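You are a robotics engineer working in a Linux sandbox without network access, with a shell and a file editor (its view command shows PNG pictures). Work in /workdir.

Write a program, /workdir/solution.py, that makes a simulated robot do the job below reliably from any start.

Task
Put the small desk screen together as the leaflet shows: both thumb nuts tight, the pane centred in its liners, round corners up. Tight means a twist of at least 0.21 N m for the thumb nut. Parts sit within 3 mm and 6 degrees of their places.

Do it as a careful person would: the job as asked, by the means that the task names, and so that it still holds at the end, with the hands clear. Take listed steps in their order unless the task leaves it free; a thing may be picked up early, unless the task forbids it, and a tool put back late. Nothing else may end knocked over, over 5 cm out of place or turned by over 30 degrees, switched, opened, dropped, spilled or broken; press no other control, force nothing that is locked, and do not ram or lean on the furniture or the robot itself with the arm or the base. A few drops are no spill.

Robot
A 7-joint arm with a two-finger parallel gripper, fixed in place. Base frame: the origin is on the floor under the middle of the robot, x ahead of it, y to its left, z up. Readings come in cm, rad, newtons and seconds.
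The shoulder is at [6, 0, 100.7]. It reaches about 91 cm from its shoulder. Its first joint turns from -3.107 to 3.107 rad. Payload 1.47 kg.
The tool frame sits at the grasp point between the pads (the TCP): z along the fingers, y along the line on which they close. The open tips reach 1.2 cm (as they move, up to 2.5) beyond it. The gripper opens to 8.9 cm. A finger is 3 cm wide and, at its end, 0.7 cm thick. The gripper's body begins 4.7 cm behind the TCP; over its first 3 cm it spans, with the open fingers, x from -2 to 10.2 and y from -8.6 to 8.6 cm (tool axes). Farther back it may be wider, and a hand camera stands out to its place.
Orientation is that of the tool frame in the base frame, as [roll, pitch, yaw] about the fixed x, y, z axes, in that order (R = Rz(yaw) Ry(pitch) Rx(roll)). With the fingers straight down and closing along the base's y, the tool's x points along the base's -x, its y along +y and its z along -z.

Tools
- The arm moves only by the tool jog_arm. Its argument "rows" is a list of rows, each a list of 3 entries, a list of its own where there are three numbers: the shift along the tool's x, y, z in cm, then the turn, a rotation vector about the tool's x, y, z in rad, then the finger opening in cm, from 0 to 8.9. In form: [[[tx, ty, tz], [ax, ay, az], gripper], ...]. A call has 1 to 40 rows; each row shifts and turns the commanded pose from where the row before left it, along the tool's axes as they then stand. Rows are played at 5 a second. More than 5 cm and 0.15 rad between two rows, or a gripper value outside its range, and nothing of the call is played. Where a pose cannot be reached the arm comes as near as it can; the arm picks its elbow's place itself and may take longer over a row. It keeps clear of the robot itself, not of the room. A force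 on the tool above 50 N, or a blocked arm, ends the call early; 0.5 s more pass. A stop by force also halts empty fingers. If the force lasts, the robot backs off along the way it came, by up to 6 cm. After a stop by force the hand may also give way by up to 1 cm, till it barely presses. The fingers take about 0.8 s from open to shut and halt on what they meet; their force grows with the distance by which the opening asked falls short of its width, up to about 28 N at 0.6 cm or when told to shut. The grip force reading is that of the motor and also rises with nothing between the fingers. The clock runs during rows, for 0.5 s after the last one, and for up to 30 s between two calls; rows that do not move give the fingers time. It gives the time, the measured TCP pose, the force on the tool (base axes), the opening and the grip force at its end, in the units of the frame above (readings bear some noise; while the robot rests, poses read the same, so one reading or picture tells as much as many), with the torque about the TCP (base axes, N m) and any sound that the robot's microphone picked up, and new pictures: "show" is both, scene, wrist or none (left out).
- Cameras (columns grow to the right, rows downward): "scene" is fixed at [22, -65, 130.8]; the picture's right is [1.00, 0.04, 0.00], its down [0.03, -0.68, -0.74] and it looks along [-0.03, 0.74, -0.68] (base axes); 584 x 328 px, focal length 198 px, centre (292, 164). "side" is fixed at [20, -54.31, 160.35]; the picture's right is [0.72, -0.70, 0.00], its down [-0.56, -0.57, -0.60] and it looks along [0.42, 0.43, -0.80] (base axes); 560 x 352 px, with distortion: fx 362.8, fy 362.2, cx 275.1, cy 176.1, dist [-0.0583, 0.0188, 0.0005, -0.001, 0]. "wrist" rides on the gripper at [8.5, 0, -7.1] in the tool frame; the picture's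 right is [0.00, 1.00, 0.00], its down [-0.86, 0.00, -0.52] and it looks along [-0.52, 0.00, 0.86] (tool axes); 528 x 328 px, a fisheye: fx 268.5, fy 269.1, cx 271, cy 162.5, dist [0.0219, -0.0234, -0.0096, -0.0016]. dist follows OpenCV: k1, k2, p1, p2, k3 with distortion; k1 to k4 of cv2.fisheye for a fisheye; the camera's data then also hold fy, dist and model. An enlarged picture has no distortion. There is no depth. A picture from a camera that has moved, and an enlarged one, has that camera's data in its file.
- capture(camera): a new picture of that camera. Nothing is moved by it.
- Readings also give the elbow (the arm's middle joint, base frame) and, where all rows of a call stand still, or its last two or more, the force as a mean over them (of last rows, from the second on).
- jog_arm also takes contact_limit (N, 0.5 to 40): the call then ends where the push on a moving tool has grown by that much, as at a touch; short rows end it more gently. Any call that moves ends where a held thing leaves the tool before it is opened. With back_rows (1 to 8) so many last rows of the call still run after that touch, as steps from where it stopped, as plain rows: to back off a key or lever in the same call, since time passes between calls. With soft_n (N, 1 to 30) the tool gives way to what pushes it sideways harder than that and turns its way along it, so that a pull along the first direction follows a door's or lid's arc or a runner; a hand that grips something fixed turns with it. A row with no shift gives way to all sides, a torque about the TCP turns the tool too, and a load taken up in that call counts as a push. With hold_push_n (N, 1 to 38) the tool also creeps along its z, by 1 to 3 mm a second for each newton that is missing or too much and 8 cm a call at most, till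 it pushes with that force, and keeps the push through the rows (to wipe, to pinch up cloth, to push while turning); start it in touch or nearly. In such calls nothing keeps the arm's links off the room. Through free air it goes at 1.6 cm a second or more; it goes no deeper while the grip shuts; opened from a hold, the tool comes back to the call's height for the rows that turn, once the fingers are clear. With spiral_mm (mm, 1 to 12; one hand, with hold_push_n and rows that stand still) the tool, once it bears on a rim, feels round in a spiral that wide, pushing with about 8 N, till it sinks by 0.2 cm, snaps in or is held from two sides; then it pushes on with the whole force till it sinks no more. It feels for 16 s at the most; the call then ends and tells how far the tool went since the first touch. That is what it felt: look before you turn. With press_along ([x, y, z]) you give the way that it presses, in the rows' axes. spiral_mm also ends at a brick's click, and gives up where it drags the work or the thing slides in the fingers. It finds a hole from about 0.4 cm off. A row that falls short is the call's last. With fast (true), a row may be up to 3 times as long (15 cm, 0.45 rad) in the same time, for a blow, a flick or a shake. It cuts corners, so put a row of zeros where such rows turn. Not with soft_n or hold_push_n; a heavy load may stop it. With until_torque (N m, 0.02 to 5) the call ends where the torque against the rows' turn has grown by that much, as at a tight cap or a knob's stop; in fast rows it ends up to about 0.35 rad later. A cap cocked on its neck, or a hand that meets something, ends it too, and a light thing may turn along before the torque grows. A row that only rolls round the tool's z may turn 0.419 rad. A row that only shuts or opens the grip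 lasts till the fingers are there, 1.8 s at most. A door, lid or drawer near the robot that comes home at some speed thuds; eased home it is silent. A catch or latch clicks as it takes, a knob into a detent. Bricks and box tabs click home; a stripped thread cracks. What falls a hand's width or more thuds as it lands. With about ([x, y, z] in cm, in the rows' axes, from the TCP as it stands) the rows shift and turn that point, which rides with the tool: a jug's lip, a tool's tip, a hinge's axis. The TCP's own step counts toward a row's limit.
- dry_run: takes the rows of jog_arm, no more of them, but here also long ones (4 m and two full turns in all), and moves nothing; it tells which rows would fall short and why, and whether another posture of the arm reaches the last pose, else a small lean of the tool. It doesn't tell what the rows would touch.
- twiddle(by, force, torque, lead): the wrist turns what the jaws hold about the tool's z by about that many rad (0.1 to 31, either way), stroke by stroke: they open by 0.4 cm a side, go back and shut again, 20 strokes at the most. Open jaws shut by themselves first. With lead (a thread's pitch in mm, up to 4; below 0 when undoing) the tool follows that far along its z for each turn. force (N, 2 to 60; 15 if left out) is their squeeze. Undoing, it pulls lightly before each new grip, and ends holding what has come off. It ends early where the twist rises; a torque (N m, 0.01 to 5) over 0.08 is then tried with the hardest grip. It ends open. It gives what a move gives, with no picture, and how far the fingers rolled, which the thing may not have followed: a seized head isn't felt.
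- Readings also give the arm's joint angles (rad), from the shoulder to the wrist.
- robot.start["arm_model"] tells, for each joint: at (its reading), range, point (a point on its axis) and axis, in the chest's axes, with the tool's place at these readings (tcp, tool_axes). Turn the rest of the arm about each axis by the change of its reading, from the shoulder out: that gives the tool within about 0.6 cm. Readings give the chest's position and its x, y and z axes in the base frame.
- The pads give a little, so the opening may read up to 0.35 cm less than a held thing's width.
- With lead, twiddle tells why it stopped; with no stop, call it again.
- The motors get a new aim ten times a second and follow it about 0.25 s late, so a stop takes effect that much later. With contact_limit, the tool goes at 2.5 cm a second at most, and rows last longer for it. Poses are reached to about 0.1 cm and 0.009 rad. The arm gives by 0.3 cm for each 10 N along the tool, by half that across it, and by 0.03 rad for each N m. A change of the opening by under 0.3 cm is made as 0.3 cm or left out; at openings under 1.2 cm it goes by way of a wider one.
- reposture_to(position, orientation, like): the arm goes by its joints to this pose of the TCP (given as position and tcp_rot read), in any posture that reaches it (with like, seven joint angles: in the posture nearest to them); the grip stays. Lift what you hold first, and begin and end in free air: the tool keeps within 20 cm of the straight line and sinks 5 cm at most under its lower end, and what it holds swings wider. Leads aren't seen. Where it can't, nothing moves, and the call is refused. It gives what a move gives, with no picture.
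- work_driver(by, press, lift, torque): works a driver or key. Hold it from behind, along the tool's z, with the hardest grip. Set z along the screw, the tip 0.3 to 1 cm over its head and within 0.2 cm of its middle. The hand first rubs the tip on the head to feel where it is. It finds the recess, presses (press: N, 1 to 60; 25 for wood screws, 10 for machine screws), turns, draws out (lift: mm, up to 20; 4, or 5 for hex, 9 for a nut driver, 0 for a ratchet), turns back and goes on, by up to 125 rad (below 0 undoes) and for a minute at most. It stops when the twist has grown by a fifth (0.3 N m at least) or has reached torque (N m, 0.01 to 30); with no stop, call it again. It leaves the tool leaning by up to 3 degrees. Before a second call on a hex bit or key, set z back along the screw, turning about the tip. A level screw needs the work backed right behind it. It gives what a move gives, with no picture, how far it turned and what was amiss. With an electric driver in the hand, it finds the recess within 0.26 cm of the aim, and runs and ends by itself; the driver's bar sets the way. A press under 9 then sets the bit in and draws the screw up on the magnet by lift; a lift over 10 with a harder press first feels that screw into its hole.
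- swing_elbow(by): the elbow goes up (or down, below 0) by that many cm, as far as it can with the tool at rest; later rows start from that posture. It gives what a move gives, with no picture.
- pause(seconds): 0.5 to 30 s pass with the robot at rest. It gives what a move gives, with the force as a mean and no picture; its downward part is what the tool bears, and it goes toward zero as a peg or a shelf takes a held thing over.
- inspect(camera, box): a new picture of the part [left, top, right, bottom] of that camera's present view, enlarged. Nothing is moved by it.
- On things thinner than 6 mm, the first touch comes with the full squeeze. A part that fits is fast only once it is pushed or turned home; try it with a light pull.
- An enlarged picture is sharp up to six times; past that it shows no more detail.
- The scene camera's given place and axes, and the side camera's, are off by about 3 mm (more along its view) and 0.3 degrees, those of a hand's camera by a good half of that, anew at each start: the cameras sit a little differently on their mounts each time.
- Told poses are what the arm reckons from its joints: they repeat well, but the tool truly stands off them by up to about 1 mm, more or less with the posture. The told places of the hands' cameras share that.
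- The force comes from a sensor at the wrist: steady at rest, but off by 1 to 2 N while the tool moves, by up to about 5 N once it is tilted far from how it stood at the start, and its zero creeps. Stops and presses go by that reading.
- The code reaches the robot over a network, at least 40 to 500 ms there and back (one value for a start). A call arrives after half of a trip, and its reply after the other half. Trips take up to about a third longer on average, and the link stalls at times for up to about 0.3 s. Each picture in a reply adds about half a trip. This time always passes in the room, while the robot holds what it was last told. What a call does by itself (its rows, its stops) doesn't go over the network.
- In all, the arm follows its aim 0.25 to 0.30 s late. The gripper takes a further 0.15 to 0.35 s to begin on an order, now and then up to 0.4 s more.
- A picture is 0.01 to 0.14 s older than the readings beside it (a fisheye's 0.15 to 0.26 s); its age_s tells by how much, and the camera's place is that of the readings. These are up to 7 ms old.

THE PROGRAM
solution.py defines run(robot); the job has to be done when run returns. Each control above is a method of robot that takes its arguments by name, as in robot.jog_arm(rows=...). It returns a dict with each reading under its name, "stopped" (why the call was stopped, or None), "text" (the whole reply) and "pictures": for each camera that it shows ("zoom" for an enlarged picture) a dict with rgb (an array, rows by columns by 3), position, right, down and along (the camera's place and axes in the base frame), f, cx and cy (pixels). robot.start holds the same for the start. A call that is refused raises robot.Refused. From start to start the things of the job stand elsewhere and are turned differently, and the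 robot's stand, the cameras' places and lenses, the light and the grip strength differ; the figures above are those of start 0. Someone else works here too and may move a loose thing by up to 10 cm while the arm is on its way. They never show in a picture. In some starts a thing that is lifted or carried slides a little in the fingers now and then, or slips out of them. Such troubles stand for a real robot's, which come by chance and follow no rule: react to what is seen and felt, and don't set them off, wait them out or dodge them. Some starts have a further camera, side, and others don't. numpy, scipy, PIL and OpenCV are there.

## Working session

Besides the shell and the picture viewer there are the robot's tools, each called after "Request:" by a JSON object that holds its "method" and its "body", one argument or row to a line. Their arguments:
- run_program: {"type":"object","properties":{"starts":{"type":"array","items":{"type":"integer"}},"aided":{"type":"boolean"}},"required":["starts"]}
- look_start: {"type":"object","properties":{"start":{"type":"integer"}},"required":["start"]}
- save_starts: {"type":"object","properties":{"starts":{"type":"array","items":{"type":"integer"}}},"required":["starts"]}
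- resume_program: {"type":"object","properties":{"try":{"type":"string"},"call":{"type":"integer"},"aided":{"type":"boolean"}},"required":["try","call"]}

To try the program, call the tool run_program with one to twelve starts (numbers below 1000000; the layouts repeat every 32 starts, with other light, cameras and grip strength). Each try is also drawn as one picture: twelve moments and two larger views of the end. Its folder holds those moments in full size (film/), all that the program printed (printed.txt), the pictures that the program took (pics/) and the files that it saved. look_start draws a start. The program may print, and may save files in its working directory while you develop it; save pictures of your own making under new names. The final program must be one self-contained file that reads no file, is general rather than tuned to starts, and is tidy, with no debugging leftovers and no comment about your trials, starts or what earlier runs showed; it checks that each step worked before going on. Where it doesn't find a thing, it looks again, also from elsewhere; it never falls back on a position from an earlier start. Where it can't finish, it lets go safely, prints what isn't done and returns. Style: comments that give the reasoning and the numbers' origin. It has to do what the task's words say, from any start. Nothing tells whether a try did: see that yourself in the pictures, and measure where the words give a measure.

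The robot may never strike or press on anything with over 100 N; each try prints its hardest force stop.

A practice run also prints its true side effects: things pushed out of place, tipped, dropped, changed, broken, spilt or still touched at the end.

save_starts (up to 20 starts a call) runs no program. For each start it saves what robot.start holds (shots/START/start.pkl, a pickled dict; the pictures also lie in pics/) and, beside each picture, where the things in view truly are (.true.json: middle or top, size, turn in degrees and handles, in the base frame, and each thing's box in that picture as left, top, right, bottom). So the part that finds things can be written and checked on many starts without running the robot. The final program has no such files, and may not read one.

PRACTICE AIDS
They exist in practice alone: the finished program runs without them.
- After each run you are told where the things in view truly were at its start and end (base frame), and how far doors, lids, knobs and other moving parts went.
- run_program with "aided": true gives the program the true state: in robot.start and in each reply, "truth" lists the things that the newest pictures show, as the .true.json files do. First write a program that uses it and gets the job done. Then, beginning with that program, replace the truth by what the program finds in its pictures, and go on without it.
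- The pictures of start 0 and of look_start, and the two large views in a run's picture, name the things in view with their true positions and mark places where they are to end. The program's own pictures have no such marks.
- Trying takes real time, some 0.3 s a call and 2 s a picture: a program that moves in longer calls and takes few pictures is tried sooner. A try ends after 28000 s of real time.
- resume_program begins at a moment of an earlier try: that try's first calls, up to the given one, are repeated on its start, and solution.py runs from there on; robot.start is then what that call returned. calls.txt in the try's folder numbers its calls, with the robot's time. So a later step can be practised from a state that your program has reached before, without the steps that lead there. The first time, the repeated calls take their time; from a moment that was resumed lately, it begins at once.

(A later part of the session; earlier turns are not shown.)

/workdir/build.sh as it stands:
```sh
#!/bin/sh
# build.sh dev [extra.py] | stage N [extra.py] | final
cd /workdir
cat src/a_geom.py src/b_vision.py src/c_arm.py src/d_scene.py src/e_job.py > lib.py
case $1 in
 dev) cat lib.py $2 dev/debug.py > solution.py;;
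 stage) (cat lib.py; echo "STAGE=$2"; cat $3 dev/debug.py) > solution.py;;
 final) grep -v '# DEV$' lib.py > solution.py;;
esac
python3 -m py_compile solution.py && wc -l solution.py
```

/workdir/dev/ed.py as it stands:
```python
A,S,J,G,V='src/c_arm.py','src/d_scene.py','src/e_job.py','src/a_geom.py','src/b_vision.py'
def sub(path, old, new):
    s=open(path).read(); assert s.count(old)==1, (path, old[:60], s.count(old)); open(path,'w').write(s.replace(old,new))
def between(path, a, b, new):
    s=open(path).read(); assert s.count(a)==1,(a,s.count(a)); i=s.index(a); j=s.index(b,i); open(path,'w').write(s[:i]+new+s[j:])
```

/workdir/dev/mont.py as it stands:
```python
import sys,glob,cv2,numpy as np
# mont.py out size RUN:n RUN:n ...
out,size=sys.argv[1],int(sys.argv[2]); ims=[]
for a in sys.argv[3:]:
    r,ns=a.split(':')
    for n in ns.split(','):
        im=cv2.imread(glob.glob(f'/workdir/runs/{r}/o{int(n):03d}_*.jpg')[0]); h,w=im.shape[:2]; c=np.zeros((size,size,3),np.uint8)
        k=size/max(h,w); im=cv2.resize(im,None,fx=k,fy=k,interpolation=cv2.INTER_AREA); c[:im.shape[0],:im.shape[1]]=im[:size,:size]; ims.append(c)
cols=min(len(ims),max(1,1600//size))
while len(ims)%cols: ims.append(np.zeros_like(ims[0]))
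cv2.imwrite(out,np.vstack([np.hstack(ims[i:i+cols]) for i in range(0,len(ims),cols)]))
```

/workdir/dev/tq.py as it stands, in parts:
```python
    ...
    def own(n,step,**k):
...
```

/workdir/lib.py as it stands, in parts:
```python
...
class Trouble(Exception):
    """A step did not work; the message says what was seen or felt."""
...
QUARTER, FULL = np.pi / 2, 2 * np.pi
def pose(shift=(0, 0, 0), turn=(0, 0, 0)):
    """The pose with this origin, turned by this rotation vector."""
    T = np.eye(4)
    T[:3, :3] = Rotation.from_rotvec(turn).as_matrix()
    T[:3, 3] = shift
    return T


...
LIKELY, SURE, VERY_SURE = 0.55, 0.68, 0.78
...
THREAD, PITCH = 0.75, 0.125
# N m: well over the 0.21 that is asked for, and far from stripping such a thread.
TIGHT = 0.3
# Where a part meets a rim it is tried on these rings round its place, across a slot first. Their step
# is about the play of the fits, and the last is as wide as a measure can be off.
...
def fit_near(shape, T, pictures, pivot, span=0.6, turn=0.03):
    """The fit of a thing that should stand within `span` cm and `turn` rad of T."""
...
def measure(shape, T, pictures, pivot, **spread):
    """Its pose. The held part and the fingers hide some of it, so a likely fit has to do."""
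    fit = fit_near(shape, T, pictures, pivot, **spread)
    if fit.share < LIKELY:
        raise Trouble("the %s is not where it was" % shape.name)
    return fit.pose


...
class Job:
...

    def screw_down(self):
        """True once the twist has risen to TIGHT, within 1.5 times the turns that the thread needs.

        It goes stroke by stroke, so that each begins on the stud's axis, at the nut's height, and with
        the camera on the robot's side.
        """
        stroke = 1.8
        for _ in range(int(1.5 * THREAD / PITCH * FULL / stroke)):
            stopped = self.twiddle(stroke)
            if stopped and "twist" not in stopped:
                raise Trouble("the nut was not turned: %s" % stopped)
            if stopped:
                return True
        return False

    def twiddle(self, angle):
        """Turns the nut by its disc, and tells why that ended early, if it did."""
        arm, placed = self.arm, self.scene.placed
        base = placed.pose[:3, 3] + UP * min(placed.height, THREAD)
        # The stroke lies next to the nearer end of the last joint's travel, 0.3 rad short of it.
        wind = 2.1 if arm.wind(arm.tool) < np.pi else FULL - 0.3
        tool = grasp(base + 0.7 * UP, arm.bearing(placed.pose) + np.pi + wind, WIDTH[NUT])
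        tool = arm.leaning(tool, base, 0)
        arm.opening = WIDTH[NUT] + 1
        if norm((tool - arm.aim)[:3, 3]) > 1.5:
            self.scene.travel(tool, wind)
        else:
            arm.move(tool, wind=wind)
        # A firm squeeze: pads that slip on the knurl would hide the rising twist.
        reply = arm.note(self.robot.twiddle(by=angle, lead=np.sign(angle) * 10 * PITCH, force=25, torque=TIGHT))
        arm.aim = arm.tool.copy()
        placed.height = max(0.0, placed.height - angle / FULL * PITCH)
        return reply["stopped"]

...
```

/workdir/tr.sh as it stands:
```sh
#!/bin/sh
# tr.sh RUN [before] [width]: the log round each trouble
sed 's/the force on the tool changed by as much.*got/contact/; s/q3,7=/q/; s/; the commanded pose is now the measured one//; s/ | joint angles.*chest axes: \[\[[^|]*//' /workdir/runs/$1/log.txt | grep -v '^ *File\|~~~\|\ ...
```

```bash
cd /workdir; for s in 15 52 49 53; do echo == $s; grep -h 'OWN\|SEATED\|REDO\|undo\|Error' runs/025_start$s/log.txt | cut -c1-150; done
```

```text
== 15
SEATED (66.0, [65.0, -17.1, 77.4], 69.0)
OWN zero -0.01 shut [-0.08, 0.13, -0.02] [-0.4 -0.7 -0.1] 20.7 (66.0, [65.0, -17.1, 77.4], 69.0)
OWN 0 tq 0.10 0.04 [ 0.3 -0.1 -0.3] q7 -2.52 (64.0, 69.0)
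OWN 1 tq 0.16 0.06 [-0.4  0.2  0.1] q7 -2.41 (59.0, 69.0)
OWN 2 tq 0.24 0.11 [-0.2 -0.2  0. ] q7 -2.30 (56.0, 69.0)
OWN 3 tq 0.13 0.05 [-1.  -0.1  0.7] q7 -2.20 (56.0, 69.0)
OWN 4 tq 0.10 -0.02 [ 0.  -1.8  0.5] q7 -2.09 (55.0, 69.0)
OWN 5 tq 0.05 -0.02 [-2.2 -1.4  0.8] q7 -1.97 (55.0, 69.0)
OWN 6 tq 0.18 0.11 [-2.7  2.   1.2] q7 -1.87 (55.0, 69.0)
OWN 7 tq 0.17 0.06 [-0.3 -1.7  0.3] q7 -1.76 (55.0, 69.0)
OWN 8 tq 0.16 0.07 [-2.2  0.1  0.2] q7 -1.66 (55.0, 69.0)
OWN 9 tq 0.08 0.04 [-3.8 -0.3  1.3] q7 -1.54 (55.0, 69.0)
OWN 10 tq 0.03 0.01 [-2.8  2.6  1.4] q7 -1.43 (55.0, 69.0)
OWN 11 tq 0.19 0.12 [-2.8  1.6  0.5] q7 -1.33 (55.0, 69.0)
OWN open (55.0, [65.0, -17.1, 77.4], 69.0)
undo None (127.0, [65.0, -17.1, 77.4], 69.0)
REDO 0.25 None (55.0, [65.0, -17.1, 77.4], 69.0)
REDO 0.25 the twist at the wrist rose to the torque asked for (55.0, [65.0, -17.1, 77.4], 69.0)
undo None (127.0, [65.0, -17.1, 77.4], 69.0)
REDO 0.23 None (55.0, [65.0, -17.1, 77.4], 69.0)
REDO 0.23 the twist at the wrist rose to the torque asked for (54.0, [65.0, -17.1, 77.4], 69.0)
OWN zero 0.0 shut [-0.05, 0.15, 0.0] [-1.8 -2.   0.5] 21.3 (54.0, [65.0, -17.1, 77.4], 69.0)
OWN 0 tq 0.10 0.06 [-0.1 -2.3  0. ] q7 -2.52 (54.0, 69.0)
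OWN 1 tq -0.02 -0.05 [-1.1 -2.8  0.2] q7 -2.41 (54.0, 69.0)
OWN 2 tq 0.26 0.14 [-1.  -2.8  0.2] q7 -2.30 (54.0, 69.0)
OWN open (54.0, [65.0, -17.1, 77.4], 69.0)
    raise RuntimeError('done')
RuntimeError: done
== 52
SEATED (75.0, [71.8, -30.4, 77.4], 79.0)
OWN zero -0.01 shut [-0.07, 0.13, -0.01] [0.5 0.6 0.6] 20.8 (75.0, [71.8, -30.4, 77.4], 79.0)
OWN 0 tq 0.10 0.04 [1.6 0.7 0.4] q7 1.12 (73.0, 79.0)
OWN 1 tq 0.11 0.07 [2.  3.1 0.5] q7 1.23 (68.0, 79.0)
OWN 2 tq 0.26 0.15 [-0.4  2.1  1.4] q7 1.35 (62.0, 79.0)
OWN 3 tq 0.20 0.09 [3.2 1.6 0.5] q7 1.46 (62.0, 79.0)
OWN 4 tq 0.12 0.05 [ 2.2 -3.   0.4] q7 1.58 (62.0, 79.0)
OWN 5 tq 0.09 0.07 [1.2 0.3 0.9] q7 1.70 (62.0, 79.0)
OWN 6 tq 0.07 0.05 [-0.4  0.4  1.3] q7 1.81 (62.0, 79.0)
OWN 7 tq 0.23 0.11 [ 2.9 -0.7  0.3] q7 1.93 (61.0, 79.0)
OWN 8 tq 0.16 0.12 [0.7 1.3 1.1] q7 2.04 (61.0, 79.0)
OWN 9 tq 0.08 0.04 [0.3 0.1 1.4] q7 2.15 (61.0, 79.0)
OWN 10 tq -0.02 -0.04 [2.7 0.2 0.5] q7 2.27 (61.0, 79.0)
OWN 11 tq 0.27 0.15 [ 2.3 -1.7  0.4] q7 2.38 (61.0, 79.0)
OWN open (61.0, [71.8, -30.4, 77.4], 79.0)
undo None (135.0, [71.8, -30.4, 77.4], 79.0)
REDO 0.25 None (61.0, [71.8, -30.4, 77.4], 79.0)
REDO 0.25 the twist at the wrist rose to the torque asked for (61.0, [71.8, -30.4, 77.4], 79.0)
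undo None (147.0, [71.8, -30.4, 77.4], 79.0)
REDO 0.23 the twist at the wrist rose to the torque asked for (61.0, [71.8, -30.4, 77.4], 79.0)
OWN zero 0.0 shut [-0.29, 0.08, 0.02] [-0.3  0.5  0.1] 20.8 (61.0, [71.8, -30.4, 77.4], 79.0)
OWN 0 tq 0.28 0.11 [-1.8 -0.9  0.6] q7 -2.64 (61.0, 79.0)
OWN 1 tq 0.16 0.08 [-1.4 -0.9  0.3] q7 -2.52 (61.0, 79.0)
OWN 2 tq 0.13 0.04 [-0.1  0.7  0.2] q7 -2.41 (61.0, 79.0)
OWN open (61.0, [71.8, -30.4, 77.4], 79.0)
    raise RuntimeError('done')
RuntimeError: done
== 49
SEATED (91.0, [62.4, 7.0, 77.4], -88.0)
OWN zero 0.01 shut [0.08, -0.01, 0.01] [-0.2 -1.1  0.6] 23.5 (91.0, [62.4, 7.0, 77.4], -88.0)
OWN 0 tq 0.13 0.01 [ 0.2 -0.9  0.8] q7 -2.45 (87.0, -88.0)
OWN 1 tq 0.19 0.07 [ 1.4 -0.5  0.4] q7 -2.35 (82.0, -88.0)
OWN 2 tq 0.24 0.14 [ 0.9 -0.8  0.9] q7 -2.24 (78.0, -88.0)
OWN 3 tq 0.19 0.14 [ 1.2 -0.2  0.9] q7 -2.13 (78.0, -88.0)
OWN 4 tq 0.15 0.03 [-0.3 -0.7  1. ] q7 -2.02 (77.0, -88.0)
OWN 5 tq 0.05 -0.09 [ 0.3 -0.9  1.1] q7 -1.91 (77.0, -88.0)
OWN 6 tq 0.18 0.13 [ 2.1 -0.4  0.8] q7 -1.81 (77.0, -88.0)
OWN 7 tq 0.22 0.11 [-2.2 -0.2  1.1] q7 -1.70 (77.0, -88.0)
OWN 8 tq 0.15 0.06 [-1.2 -2.1  2.5] q7 -1.58 (77.0, -88.0)
OWN 9 tq 0.07 0.03 [-4.3 -0.3  2.7] q7 -1.48 (77.0, -88.0)
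OWN 10 tq 0.01 -0.07 [-2.7 -3.6  0.5] q7 -1.36 (77.0, -88.0)
OWN 11 tq 0.24 0.14 [1.3 0.  0.4] q7 -1.26 (77.0, -88.0)
OWN open (76.0, [62.4, 7.0, 77.4], -88.0)
undo None (149.0, [62.3, 7.0, 77.4], -88.0)
REDO 0.25 None (78.0, [62.3, 7.0, 77.4], -88.0)
REDO 0.25 the twist at the wrist rose to the torque asked for (78.0, [62.3, 7.0, 77.4], -88.0)
undo None (138.0, [62.3, 7.0, 77.4], -88.0)
REDO 0.23 None (78.0, [62.3, 7.0, 77.4], -88.0)
REDO 0.23 the twist at the wrist rose to the torque asked for (77.0, [62.3, 7.0, 77.4], -88.0)
OWN zero 0.0 shut [0.14, -0.03, -0.07] [-0.6 -2.5  0.1] 23.8 (77.0, [62.3, 7.0, 77.4], -88.0)
OWN 0 tq 0.10 0.03 [-1.5 -0.7  0.8] q7 -2.45 (77.0, -88.0)
OWN 1 tq 0.01 -0.07 [ 0.1 -1.6  0.3] q7 -2.34 (77.0, -88.0)
OWN 2 tq 0.28 0.20 [ 0.4 -3.4  0.5] q7 -2.23 (77.0, -88.0)
OWN open (77.0, [62.3, 7.0, 77.4], -88.0)
    raise RuntimeError('done')
RuntimeError: done
== 53
SEATED (84.0, [61.4, 5.7, 77.4], -86.0)
OWN zero -0.01 shut [0.03, -0.01, -0.02] [-0.1 -0.6  0.5] 27.8 (84.0, [61.4, 5.7, 77.4], -86.0)
OWN 0 tq -0.02 -0.04 [ 0.1 -0.3  0.4] q7 -2.45 (83.0, -86.0)
OWN 1 tq 0.10 0.04 [-0.4 -0.6  0.3] q7 -2.35 (80.0, -86.0)
OWN 2 tq 0.25 0.09 [-0.1 -0.4  0.3] q7 -2.24 (75.0, -86.0)
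OWN 3 tq 0.32 0.10 [-1.7 -0.7  1.3] q7 -2.13 (71.0, -86.0)
OWN 4 tq 0.21 0.05 [-0.9 -0.3  0.6] q7 -2.03 (70.0, -86.0)
OWN 5 tq 0.12 0.01 [ 2.4 -1.9  0.4] q7 -1.91 (70.0, -86.0)
OWN 6 tq -0.03 0.00 [-1.6  2.2  0.2] q7 -1.80 (70.0, -86.0)
OWN 7 tq 0.22 0.13 [-3.5  1.4  2. ] q7 -1.70 (70.0, -86.0)
OWN 8 tq 0.21 0.11 [ 2.8 -1.8  0.3] q7 -1.59 (70.0, -86.0)
OWN 9 tq 0.18 0.08 [-1.6  1.   1.6] q7 -1.48 (70.0, -86.0)
OWN 10 tq -0.04 -0.07 [ 0.  -3.1  0.4] q7 -1.37 (70.0, -86.0)
OWN 11 tq 0.04 -0.03 [ 2.3 -2.3  0.3] q7 -1.26 (70.0, -86.0)
OWN open (70.0, [61.4, 5.7, 77.4], -86.0)
undo None (148.0, [61.4, 5.7, 77.4], -86.0)
REDO 0.25 the twist at the wrist rose to the torque asked for (71.0, [61.4, 5.7, 77.4], -86.0)
undo None (136.0, [61.4, 5.7, 77.4], -86.0)
REDO 0.23 None (70.0, [61.4, 5.7, 77.4], -86.0)
REDO 0.23 the twist at the wrist rose to the torque asked for (69.0, [61.4, 5.7, 77.4], -86.0)
OWN zero -0.01 shut [0.05, -0.06, 0.08] [ 0.7 -0.5  0.3] 27.7 (69.0, [61.4, 5.7, 77.4], -86.0)
OWN 0 tq 0.19 0.06 [ 0.3 -0.2  0.2] q7 -2.46 (69.0, -86.0)
OWN 1 tq 0.11 0.02 [-0.6 -0.1  0.3] q7 -2.35 (69.0, -86.0)
OWN 2 tq -0.01 -0.16 [-0.3 -0.6  0.3] q7 -2.24 (69.0, -86.0)
OWN open (69.0, [61.4, 5.7, 77.4], -86.0)
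    raise RuntimeError('done')
RuntimeError: done
```

```bash
cd /workdir && cat > /tmp/e4.py <<'EOF'
exec(open('dev/ed.py').read())
sub(J,'''# N m: well over the 0.21 that is asked for, and far from stripping such a thread.
TIGHT = 0.3
''','''# N m: a tenth over the 0.21 that is asked for. Pads that squeeze with 20 N slip on the nut at about 0.25.
TIGHT = 0.23
''')
between(J,'''    def screw_down(self):''','''    def twiddle(self, angle):''','''    def screw_down(self):
        """True once the twist has risen to TIGHT, within twice the turns that the thread needs.

        It goes stroke by stroke, so that each begins on the stud's axis, at the nut's height, and with
        the camera on the robot's side.
        """
        stroke = 1.8
        for _ in range(int(2 * THREAD / PITCH * FULL / stroke)):
            stopped = self.twiddle(stroke)
            if stopped and "twist" not in stopped:
                raise Trouble("the nut was not turned: %s" % stopped)
            if stopped:
                # Once more: a grip across the knurl's corners brings a twist of its own.
                self.twiddle(stroke)
                return True
        return False

''')
EOF
python3 /tmp/e4.py; ./tr.sh 024_start15 10 200 1; grep -n 'HOP' runs/024_start44/log.txt runs/024_start46/log.txt | cut -c1-100
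```

```text
   vs expected [0.05, 0.02, -0.01] yaw 0.0 lean 0.0
  #59 jog_ n=12 {'contact_limit': 8} t=128.0 p=[60.11, 21.24, 81.74] F=[0.3, -0.2, 0.2] T=[0.04, 0.04, -0.01] w=3.96 g=0.0 q0.5,-0.1,0.4 
FIT 21 thumb nut thumb nut [60.12, 21.34, 75.44] yaw -6.5 lean 0.1 share 0.98 n 186
  #62 jog_ n=8 {'contact_limit': 6} t=131.7 p=[60.09, 21.39, 78.3] F=[0.2, -0.1, 0.0] T=[0.02, 0.02, 0.0] w=3.96 g=0.2 q0.5,-0.1,0.4 
  #64 jog_ n=3 {'contact_limit': 12} t=134.4 p=[60.16, 21.36, 79.28] F=[0.2, -0.2, -0.6] T=[0.02, 0.02, -0.01] w=2.79 g=21.0 q0.5,-0.1,0.4 
   carry at 9.5
  #67 jog_ n=6 {'contact_limit': 8} t=144.2 p=[65.96, -14.23, 85.67] F=[0.4, -0.4, -0.5] T=[0.06, 0.05, -0.01] w=2.79 g=20.9 q-0.4,0.2,-3.0 
FIT 22 at_clamp clamp [65.18, -17.08, 75.57] yaw 68.8 lean 0.5 share 0.50 n 641
FIT 23 at_clamp clamp [65.18, -17.08, 75.57] yaw 68.8 lean 0.5 share 0.50 n 641
   vs expected [0.02, -0.2, -0.02] yaw -0.6 lean 0.4
Trouble: the clamp is not where it was.
t: 145.6 | position: [63.92, -19.98, 85.61] | tcp_rot: [3.136, -0.002, 2.782] | wrist_force: [0.3, -0.5, -0.5] | wrist_torque: [0.07, 0.04, -0.01] | width: 2.79 | grip_force: 21.5
runs/024_start44/log.txt:35:  HOP [-0.  0.] left 0.48
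runs/024_start44/log.txt:65:  HOP [0. 0.] left 0.2
runs/024_start44/log.txt:90:  HOP [-0.  0.] left 0.0
runs/024_start44/log.txt:137:  HOP [0. 0.] left 0.05
runs/024_start44/log.txt:181:  HOP [0. 0.] left -0.07
runs/024_start44/log.txt:202:  HOP [-0.  0.] left 2.78
runs/024_start44/log.txt:215:  HOP [0.  0.1] left 2.8
runs/024_start44/log.txt:226:  HOP [-0.  -0.1] left -0.04
runs/024_start44/log.txt:245:  HOP [-0.  0.] left -0.08
runs/024_start46/log.txt:34:  HOP [-0.  0.] left 0.28
runs/024_start46/log.txt:57:  HOP [-0.  0.] left 0.18
runs/024_start46/log.txt:82:  HOP [-0.  0.] left 0.65
runs/024_start46/log.txt:94:  HOP [0.  0.1] left 0.67
runs/024_start46/log.txt:103:  HOP [-0.  -0.1] left 0.08
runs/024_start46/log.txt:171:  HOP [ 0. -0.] left 0.75
runs/024_start46/log.txt:183:  HOP [0.  0.1] left 0.79
runs/024_start46/log.txt:193:  HOP [ 0.  -0.1] left 0.15
runs/024_start46/log.txt:238:  HOP [0. 0.] left -0.29
runs/024_start46/log.txt:257:  HOP [0. 0.] left -0.1
runs/024_start46/log.txt:276:  HOP [0. 0.] left -0.05
```

```bash
cd /workdir && python3 dev/mont.py a.png 480 024_start15:22,23,30,31 >/dev/null; grep -h 'FIT.*at_clamp\|FIT.*at_stud' runs/024_*/log.txt | awk '{print $3, $(NF-2)}' | sort | uniq -c | awk '{printf "%s:%s(%s) ", $2,$3,$1/2}'; echo; grep -h 'FIT' runs/024_*/log.txt | sed 's/FIT [0-9]* //; s/ \[.*share / /; s/ n .*//' | awk '{s=$NF; $NF=""; n[$0]++; if(!($0 in m)||s<m[$0]) m[$0]=s; t[$0]+=s} END{for(k in n) printf "%s n=%d min=%.2f mean=%.2f\n",k,n[k],m[k],t[k]/n[k]}' | sort
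```

```text
at_clamp:0.50(1) at_clamp:0.68(1) at_clamp:0.70(1) at_clamp:0.71(1) at_clamp:0.73(2) at_clamp:0.74(2) at_clamp:0.75(5) at_clamp:0.76(2) at_clamp:0.77(6) at_clamp:0.78(4) at_clamp:0.79(6) at_clamp:0.80(2) at_clamp:0.82(2) at_clamp:0.83(1) at_clamp:0.84(1) at_clamp:0.85(1) at_clamp:0.86(1) at_clamp:0.88(2) at_clamp:0.90(1) at_clamp:0.91(1) at_clamp:0.92(1) at_stud:0.83(1) at_stud:0.84(1) at_stud:0.86(2) at_stud:0.87(3) at_stud:0.88(1) at_stud:0.89(3) at_stud:0.91(3) at_stud:0.93(3) at_stud:0.94(1) at_stud:0.95(4) at_stud:0.96(1) 
at_clamp clamp  n=88 min=0.50 mean=0.78
at_foot plate foot plate  n=87 min=0.68 mean=0.89
at_pair of clamps pair of clamps  n=20 min=0.84 mean=0.88
at_stud stud  n=46 min=0.83 mean=0.90
clamp clamp  n=48 min=0.83 mean=0.90
examine thumb nut  n=2 min=0.86 mean=0.86
foot plate foot plate  n=27 min=0.89 mean=0.94
held clamp  n=25 min=0.84 mean=0.91
held liner  n=45 min=0.38 mean=0.83
held pane  n=13 min=0.59 mean=0.93
held thumb nut  n=28 min=0.93 mean=0.97
liner liner  n=48 min=0.32 mean=0.89
pane pane  n=46 min=0.26 mean=0.80
pane_in pane  n=14 min=0.88 mean=0.96
pane_near pane  n=10 min=0.78 mean=0.85
placed clamp  n=25 min=0.86 mean=0.92
placed liner  n=20 min=0.96 mean=0.98
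placed thumb nut  n=56 min=0.87 mean=0.92
thumb nut thumb nut  n=51 min=0.57 mean=0.92
tray tray  n=26 min=0.82 mean=0.96
```

View /workdir/a.png

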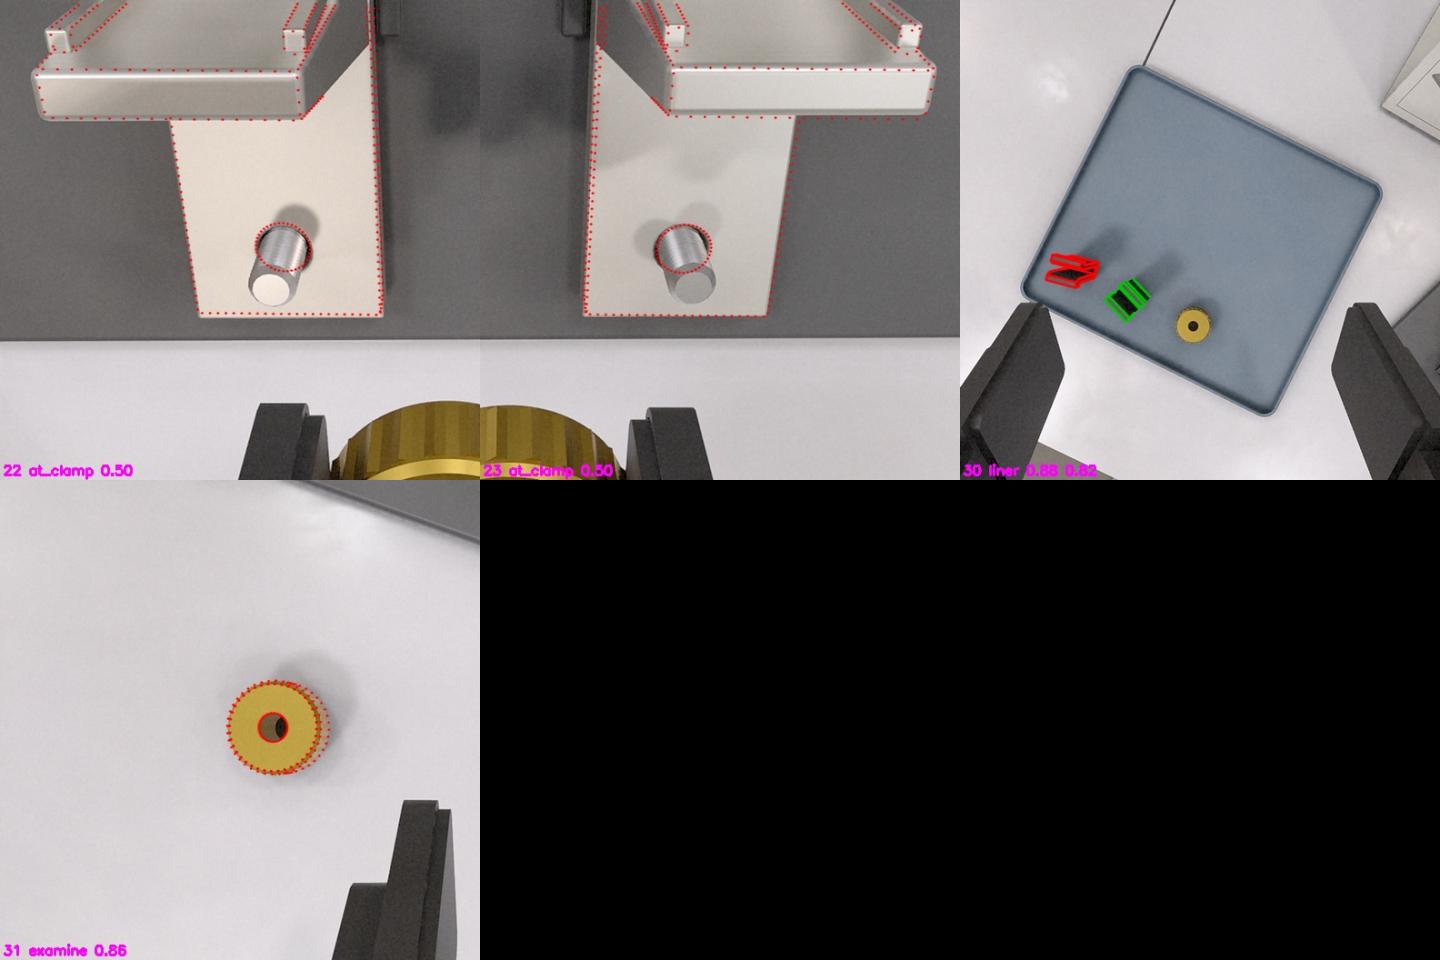

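```bash
cd /workdir && for d in runs/024_*; do printf "${d##*_} "; grep -h 'CAL' $d/log.txt | cut -d']' -f1 | tr -d '\n'; printf "] "; grep -h 'FIT.*at_foot\|FIT.*at_clamp\|FIT.*at_stud\|FIT.*at_pair' $d/log.txt | sed 's/FIT [0-9]* at_\(.\).*, \([0-9.]*\)\] .*share \([0-9.]*\).*/\1 \2 \3/' | uniq | awk '{printf "%s%+.2f(%d) ", $1, $2-(($1=="c"||$1=="s")?75.8:75.2), $3*100}'; echo; done
```

```text
start15 CAL [0.19, -0.18, -0.29] f-0.06(91) f-0.04(98) f-0.15(79) f-0.16(80) c-0.23(50) c-0.03(84) s+0.01(95) c-0.07(75) s-0.09(95) 
start35 CAL [-0.48, -0.14, 0.32] f-0.10(98) f-0.06(98) f-0.10(88) f-0.03(97) c-0.04(77) s+0.02(95) c-0.08(78) s-0.01(93) c-0.01(75) c-0.06(79) p-0.06(92) f-0.19(87) 
start40 CAL [-0.04, -0.06, 0.06] f-0.06(98) f-0.01(96) f-0.02(98) f+0.00(98) c-0.03(73) s+0.06(86) c+0.00(79) s+0.05(91) c+0.00(77) c+0.03(77) p+0.04(89) f-0.06(84) f-0.09(84) 
start41 CAL [-0.0, 0.03, 0.12] f-0.11(96) f-0.06(98) f-0.10(94) f-0.04(98) c-0.04(88) s+0.04(94) c-0.08(86) s-0.04(86) c+0.06(78) c-0.20(77) p-0.11(84) f-0.14(86) 
start44 CAL [0.12, -0.02, -0.32] f-0.05(89) f-0.06(98) f+0.00(98) f-0.18(79) f-0.08(95) c-0.02(92) s+0.04(91) c-0.06(76) s-0.01(88) c-0.08(75) c-0.14(83) p-0.06(85) f-0.17(87) 
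start46 CAL [-0.16, 0.1, 0.48] f-0.08(96) f-0.05(98) f-0.10(80) f-0.10(97) c-0.13(71) s-0.09(87) c-0.19(80) s-0.16(87) c-0.05(79) c-0.07(79) p-0.05(89) f-0.10(84) f-0.14(83) 
start49 CAL [-0.19, -0.03, 0.12] f-0.13(82) f-0.12(93) f-0.12(81) f-0.22(92) c-0.06(79) s+0.00(89) c-0.07(80) s+0.00(95) c-0.14(77) c-0.17(76) p+0.04(84) f-0.13(82) 
start50 CAL [-0.08, -0.24, 0.01] f-0.06(95) f-0.03(99) f-0.05(78) f-0.06(78) c+0.00(91) s+0.07(84) c-0.01(90) s+0.07(96) c+0.03(79) c-0.05(85) p-0.06(90) f-0.07(86) 
start52 CAL [0.03, 0.07, 0.06] f-0.11(90) f-0.10(96) f-0.12(86) f-0.12(94) c-0.06(70) s-0.09(83) 
start53 CAL [0.04, 0.01, -0.03] f-0.07(96) f-0.05(95) f-0.07(76) f-0.10(82) c-0.08(88) s-0.03(93) c-0.01(82) s+0.06(89) c+0.00(78) c+0.03(74) p-0.09(88) f-0.16(85) 
start54 CAL [0.25, 0.03, 0.21] f-0.03(89) f-0.02(98) f-0.11(96) f-0.11(85) c-0.11(68) s-0.09(87) c-0.04(82) s+0.00(93) c+0.04(78) c-0.02(73) p-0.12(91) f-0.12(87) 
start57 CAL [-0.05, -0.05, 0.26] f-0.11(97) f-0.08(96) f-0.20(75) f-0.17(81) c-0.09(74) s-0.07(91) c-0.03(75) s+0.00(89) c+0.03(75) c-0.01(77) p-0.06(87) f-0.05(70) f-0.09(68) 
```

```bash
cd /workdir && for d in runs/024_* runs/022_*; do printf "${d##*/} "; grep -h 'in hand change' $d/log.txt | tr -d '[]' | awk '{if ($4^2+$5^2+$6^2>0.09 || $8^2>9) printf "(%s %s %s r%s) ",$4,$5,$6,$8}'; echo; done; ./tr.sh 022_start8 7 200 1 | grep -v 'tool vs'; grep -h 'FIT.*held liner\|FIT.*held pane\|FIT [0-9]* liner' runs/024_*/log.txt | awk '$(NF-2)<0.7' | cut -c1-120
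```

```text
024_start15 
024_start35 (-0.27 -0.01 -0.14 r4.43) 
024_start40 (-0.36 -0.01 -0.5 r7.91) (0.06 -0.01 -0.4 r0.28) 
024_start41 (-0.28 -0.02 -0.19 r5.36) 
024_start44 (-0.57 -0.01 -0.38 r11.49) (0.1 0.01 -1.19 r-0.02) 
024_start46 (-0.33 -0.03 -0.27 r5.42) 
024_start49 
024_start50 
024_start52 
024_start53 (-0.34 -0.01 -0.17 r4.99) 
024_start54 (0.07 -0. -0.45 r-0.27) 
024_start57 (-0.01 -0.02 -1.49 r-0.02) 
022_start15 (0.15 0.02 0.01 r-4.43) 
022_start16 (-0.27 -0.01 -0.43 r5.14) 
022_start21 
022_start28 (-0.2 -0.02 0.38 r3.48) 
022_start8 
022_start9 (-0.3 -0.02 0.13 r1.52) 
FIT 31 placed thumb nut [62.88, -13.57, 76.51] yaw -134.3 lean 0.1 share 0.92 n 186
   PLACED off [-0.01, -0.01, -0.14] yaw 0.0 lean 0.2
  #158 jog_ n=12 {'contact_limit': 8} t=536.2 p=[53.64, 7.65, 81.46] F=[0.3, 0.0, -0.3] T=[0.02, 0.05, 0.02] w=4.09 g=0.1 q-0.0,0.2,0.7 
FIT 32 thumb nut thumb nut [53.71, 7.64, 75.42] yaw -0.0 lean 0.0 share 0.96 n 186
  #161 jog_ n=8 {'contact_limit': 6} t=539.9 p=[53.69, 7.72, 78.29] F=[0.2, 0.0, -0.5] T=[0.01, 0.03, 0.02] w=4.09 g=0.0 q-0.0,0.2,0.8 
  #163 jog_ n=3 {'contact_limit': 12} t=543.5 p=[53.71, 7.72, 79.42] F=[0.0, -0.6, 1.0] T=[0.02, 0.05, 0.01] w=0.0 g=18.7 q-0.0,0.2,0.7 ["stopped in row 3: contact"]
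Trouble: a move was stopped: stopped in row 3: contact.
t: 543.5 | position: [53.71, 7.72, 79.42] | tcp_rot: [-3.138, 0.007, -0.525] | wrist_force: [0.0, -0.6, 1.0] | wrist_torque: [0.02, 0.05, 0.01] | width: 0.0 | grip_force: 18.7| stopped in row 3: conta
FIT 26 liner liner [57.38, 26.12, 75.26] yaw 87.9 lean 0.0 share 0.32 n 143
FIT 48 held liner [50.56, -34.08, 83.81] yaw -134.6 lean 0.4 share 0.38 n 106
FIT 61 held pane [71.69, -14.9, 86.43] yaw -98.3 lean 0.4 share 0.59 n 34
FIT 53 held liner [68.19, -14.54, 83.37] yaw -70.1 lean 15.1 share 0.63 n 123
FIT 44 held liner [68.95, -21.91, 83.63] yaw 125.0 lean 2.9 share 0.67 n 110
FIT 45 held liner [69.11, -21.79, 83.6] yaw 124.9 lean 0.5 share 0.46 n 108
FIT 47 held liner [58.68, 2.13, 83.79] yaw 115.4 lean 1.5 share 0.44 n 108
FIT 53 held pane [65.68, -2.07, 86.56] yaw -64.2 lean 0.4 share 0.67 n 36
```

```bash
cd /workdir && cat > /tmp/e5.py <<'EOF'
exec(open('dev/ed.py').read())
sub(J,'''    """Its pose. The held part and the fingers hide some of it, so a likely fit has to do."""
    fit = fit_near(shape, T, pictures, pivot, **spread)
    if fit.share < LIKELY:''','''    """Its pose. From so near, even a bevel counts as a missed edge, so a low share has to do."""
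    fit = fit_near(shape, T, pictures, pivot, **spread)
    if fit.share < 0.45:''')
EOF
python3 /tmp/e5.py; ./build.sh dev dev/drop.py
```

```text
1859 solution.py
```

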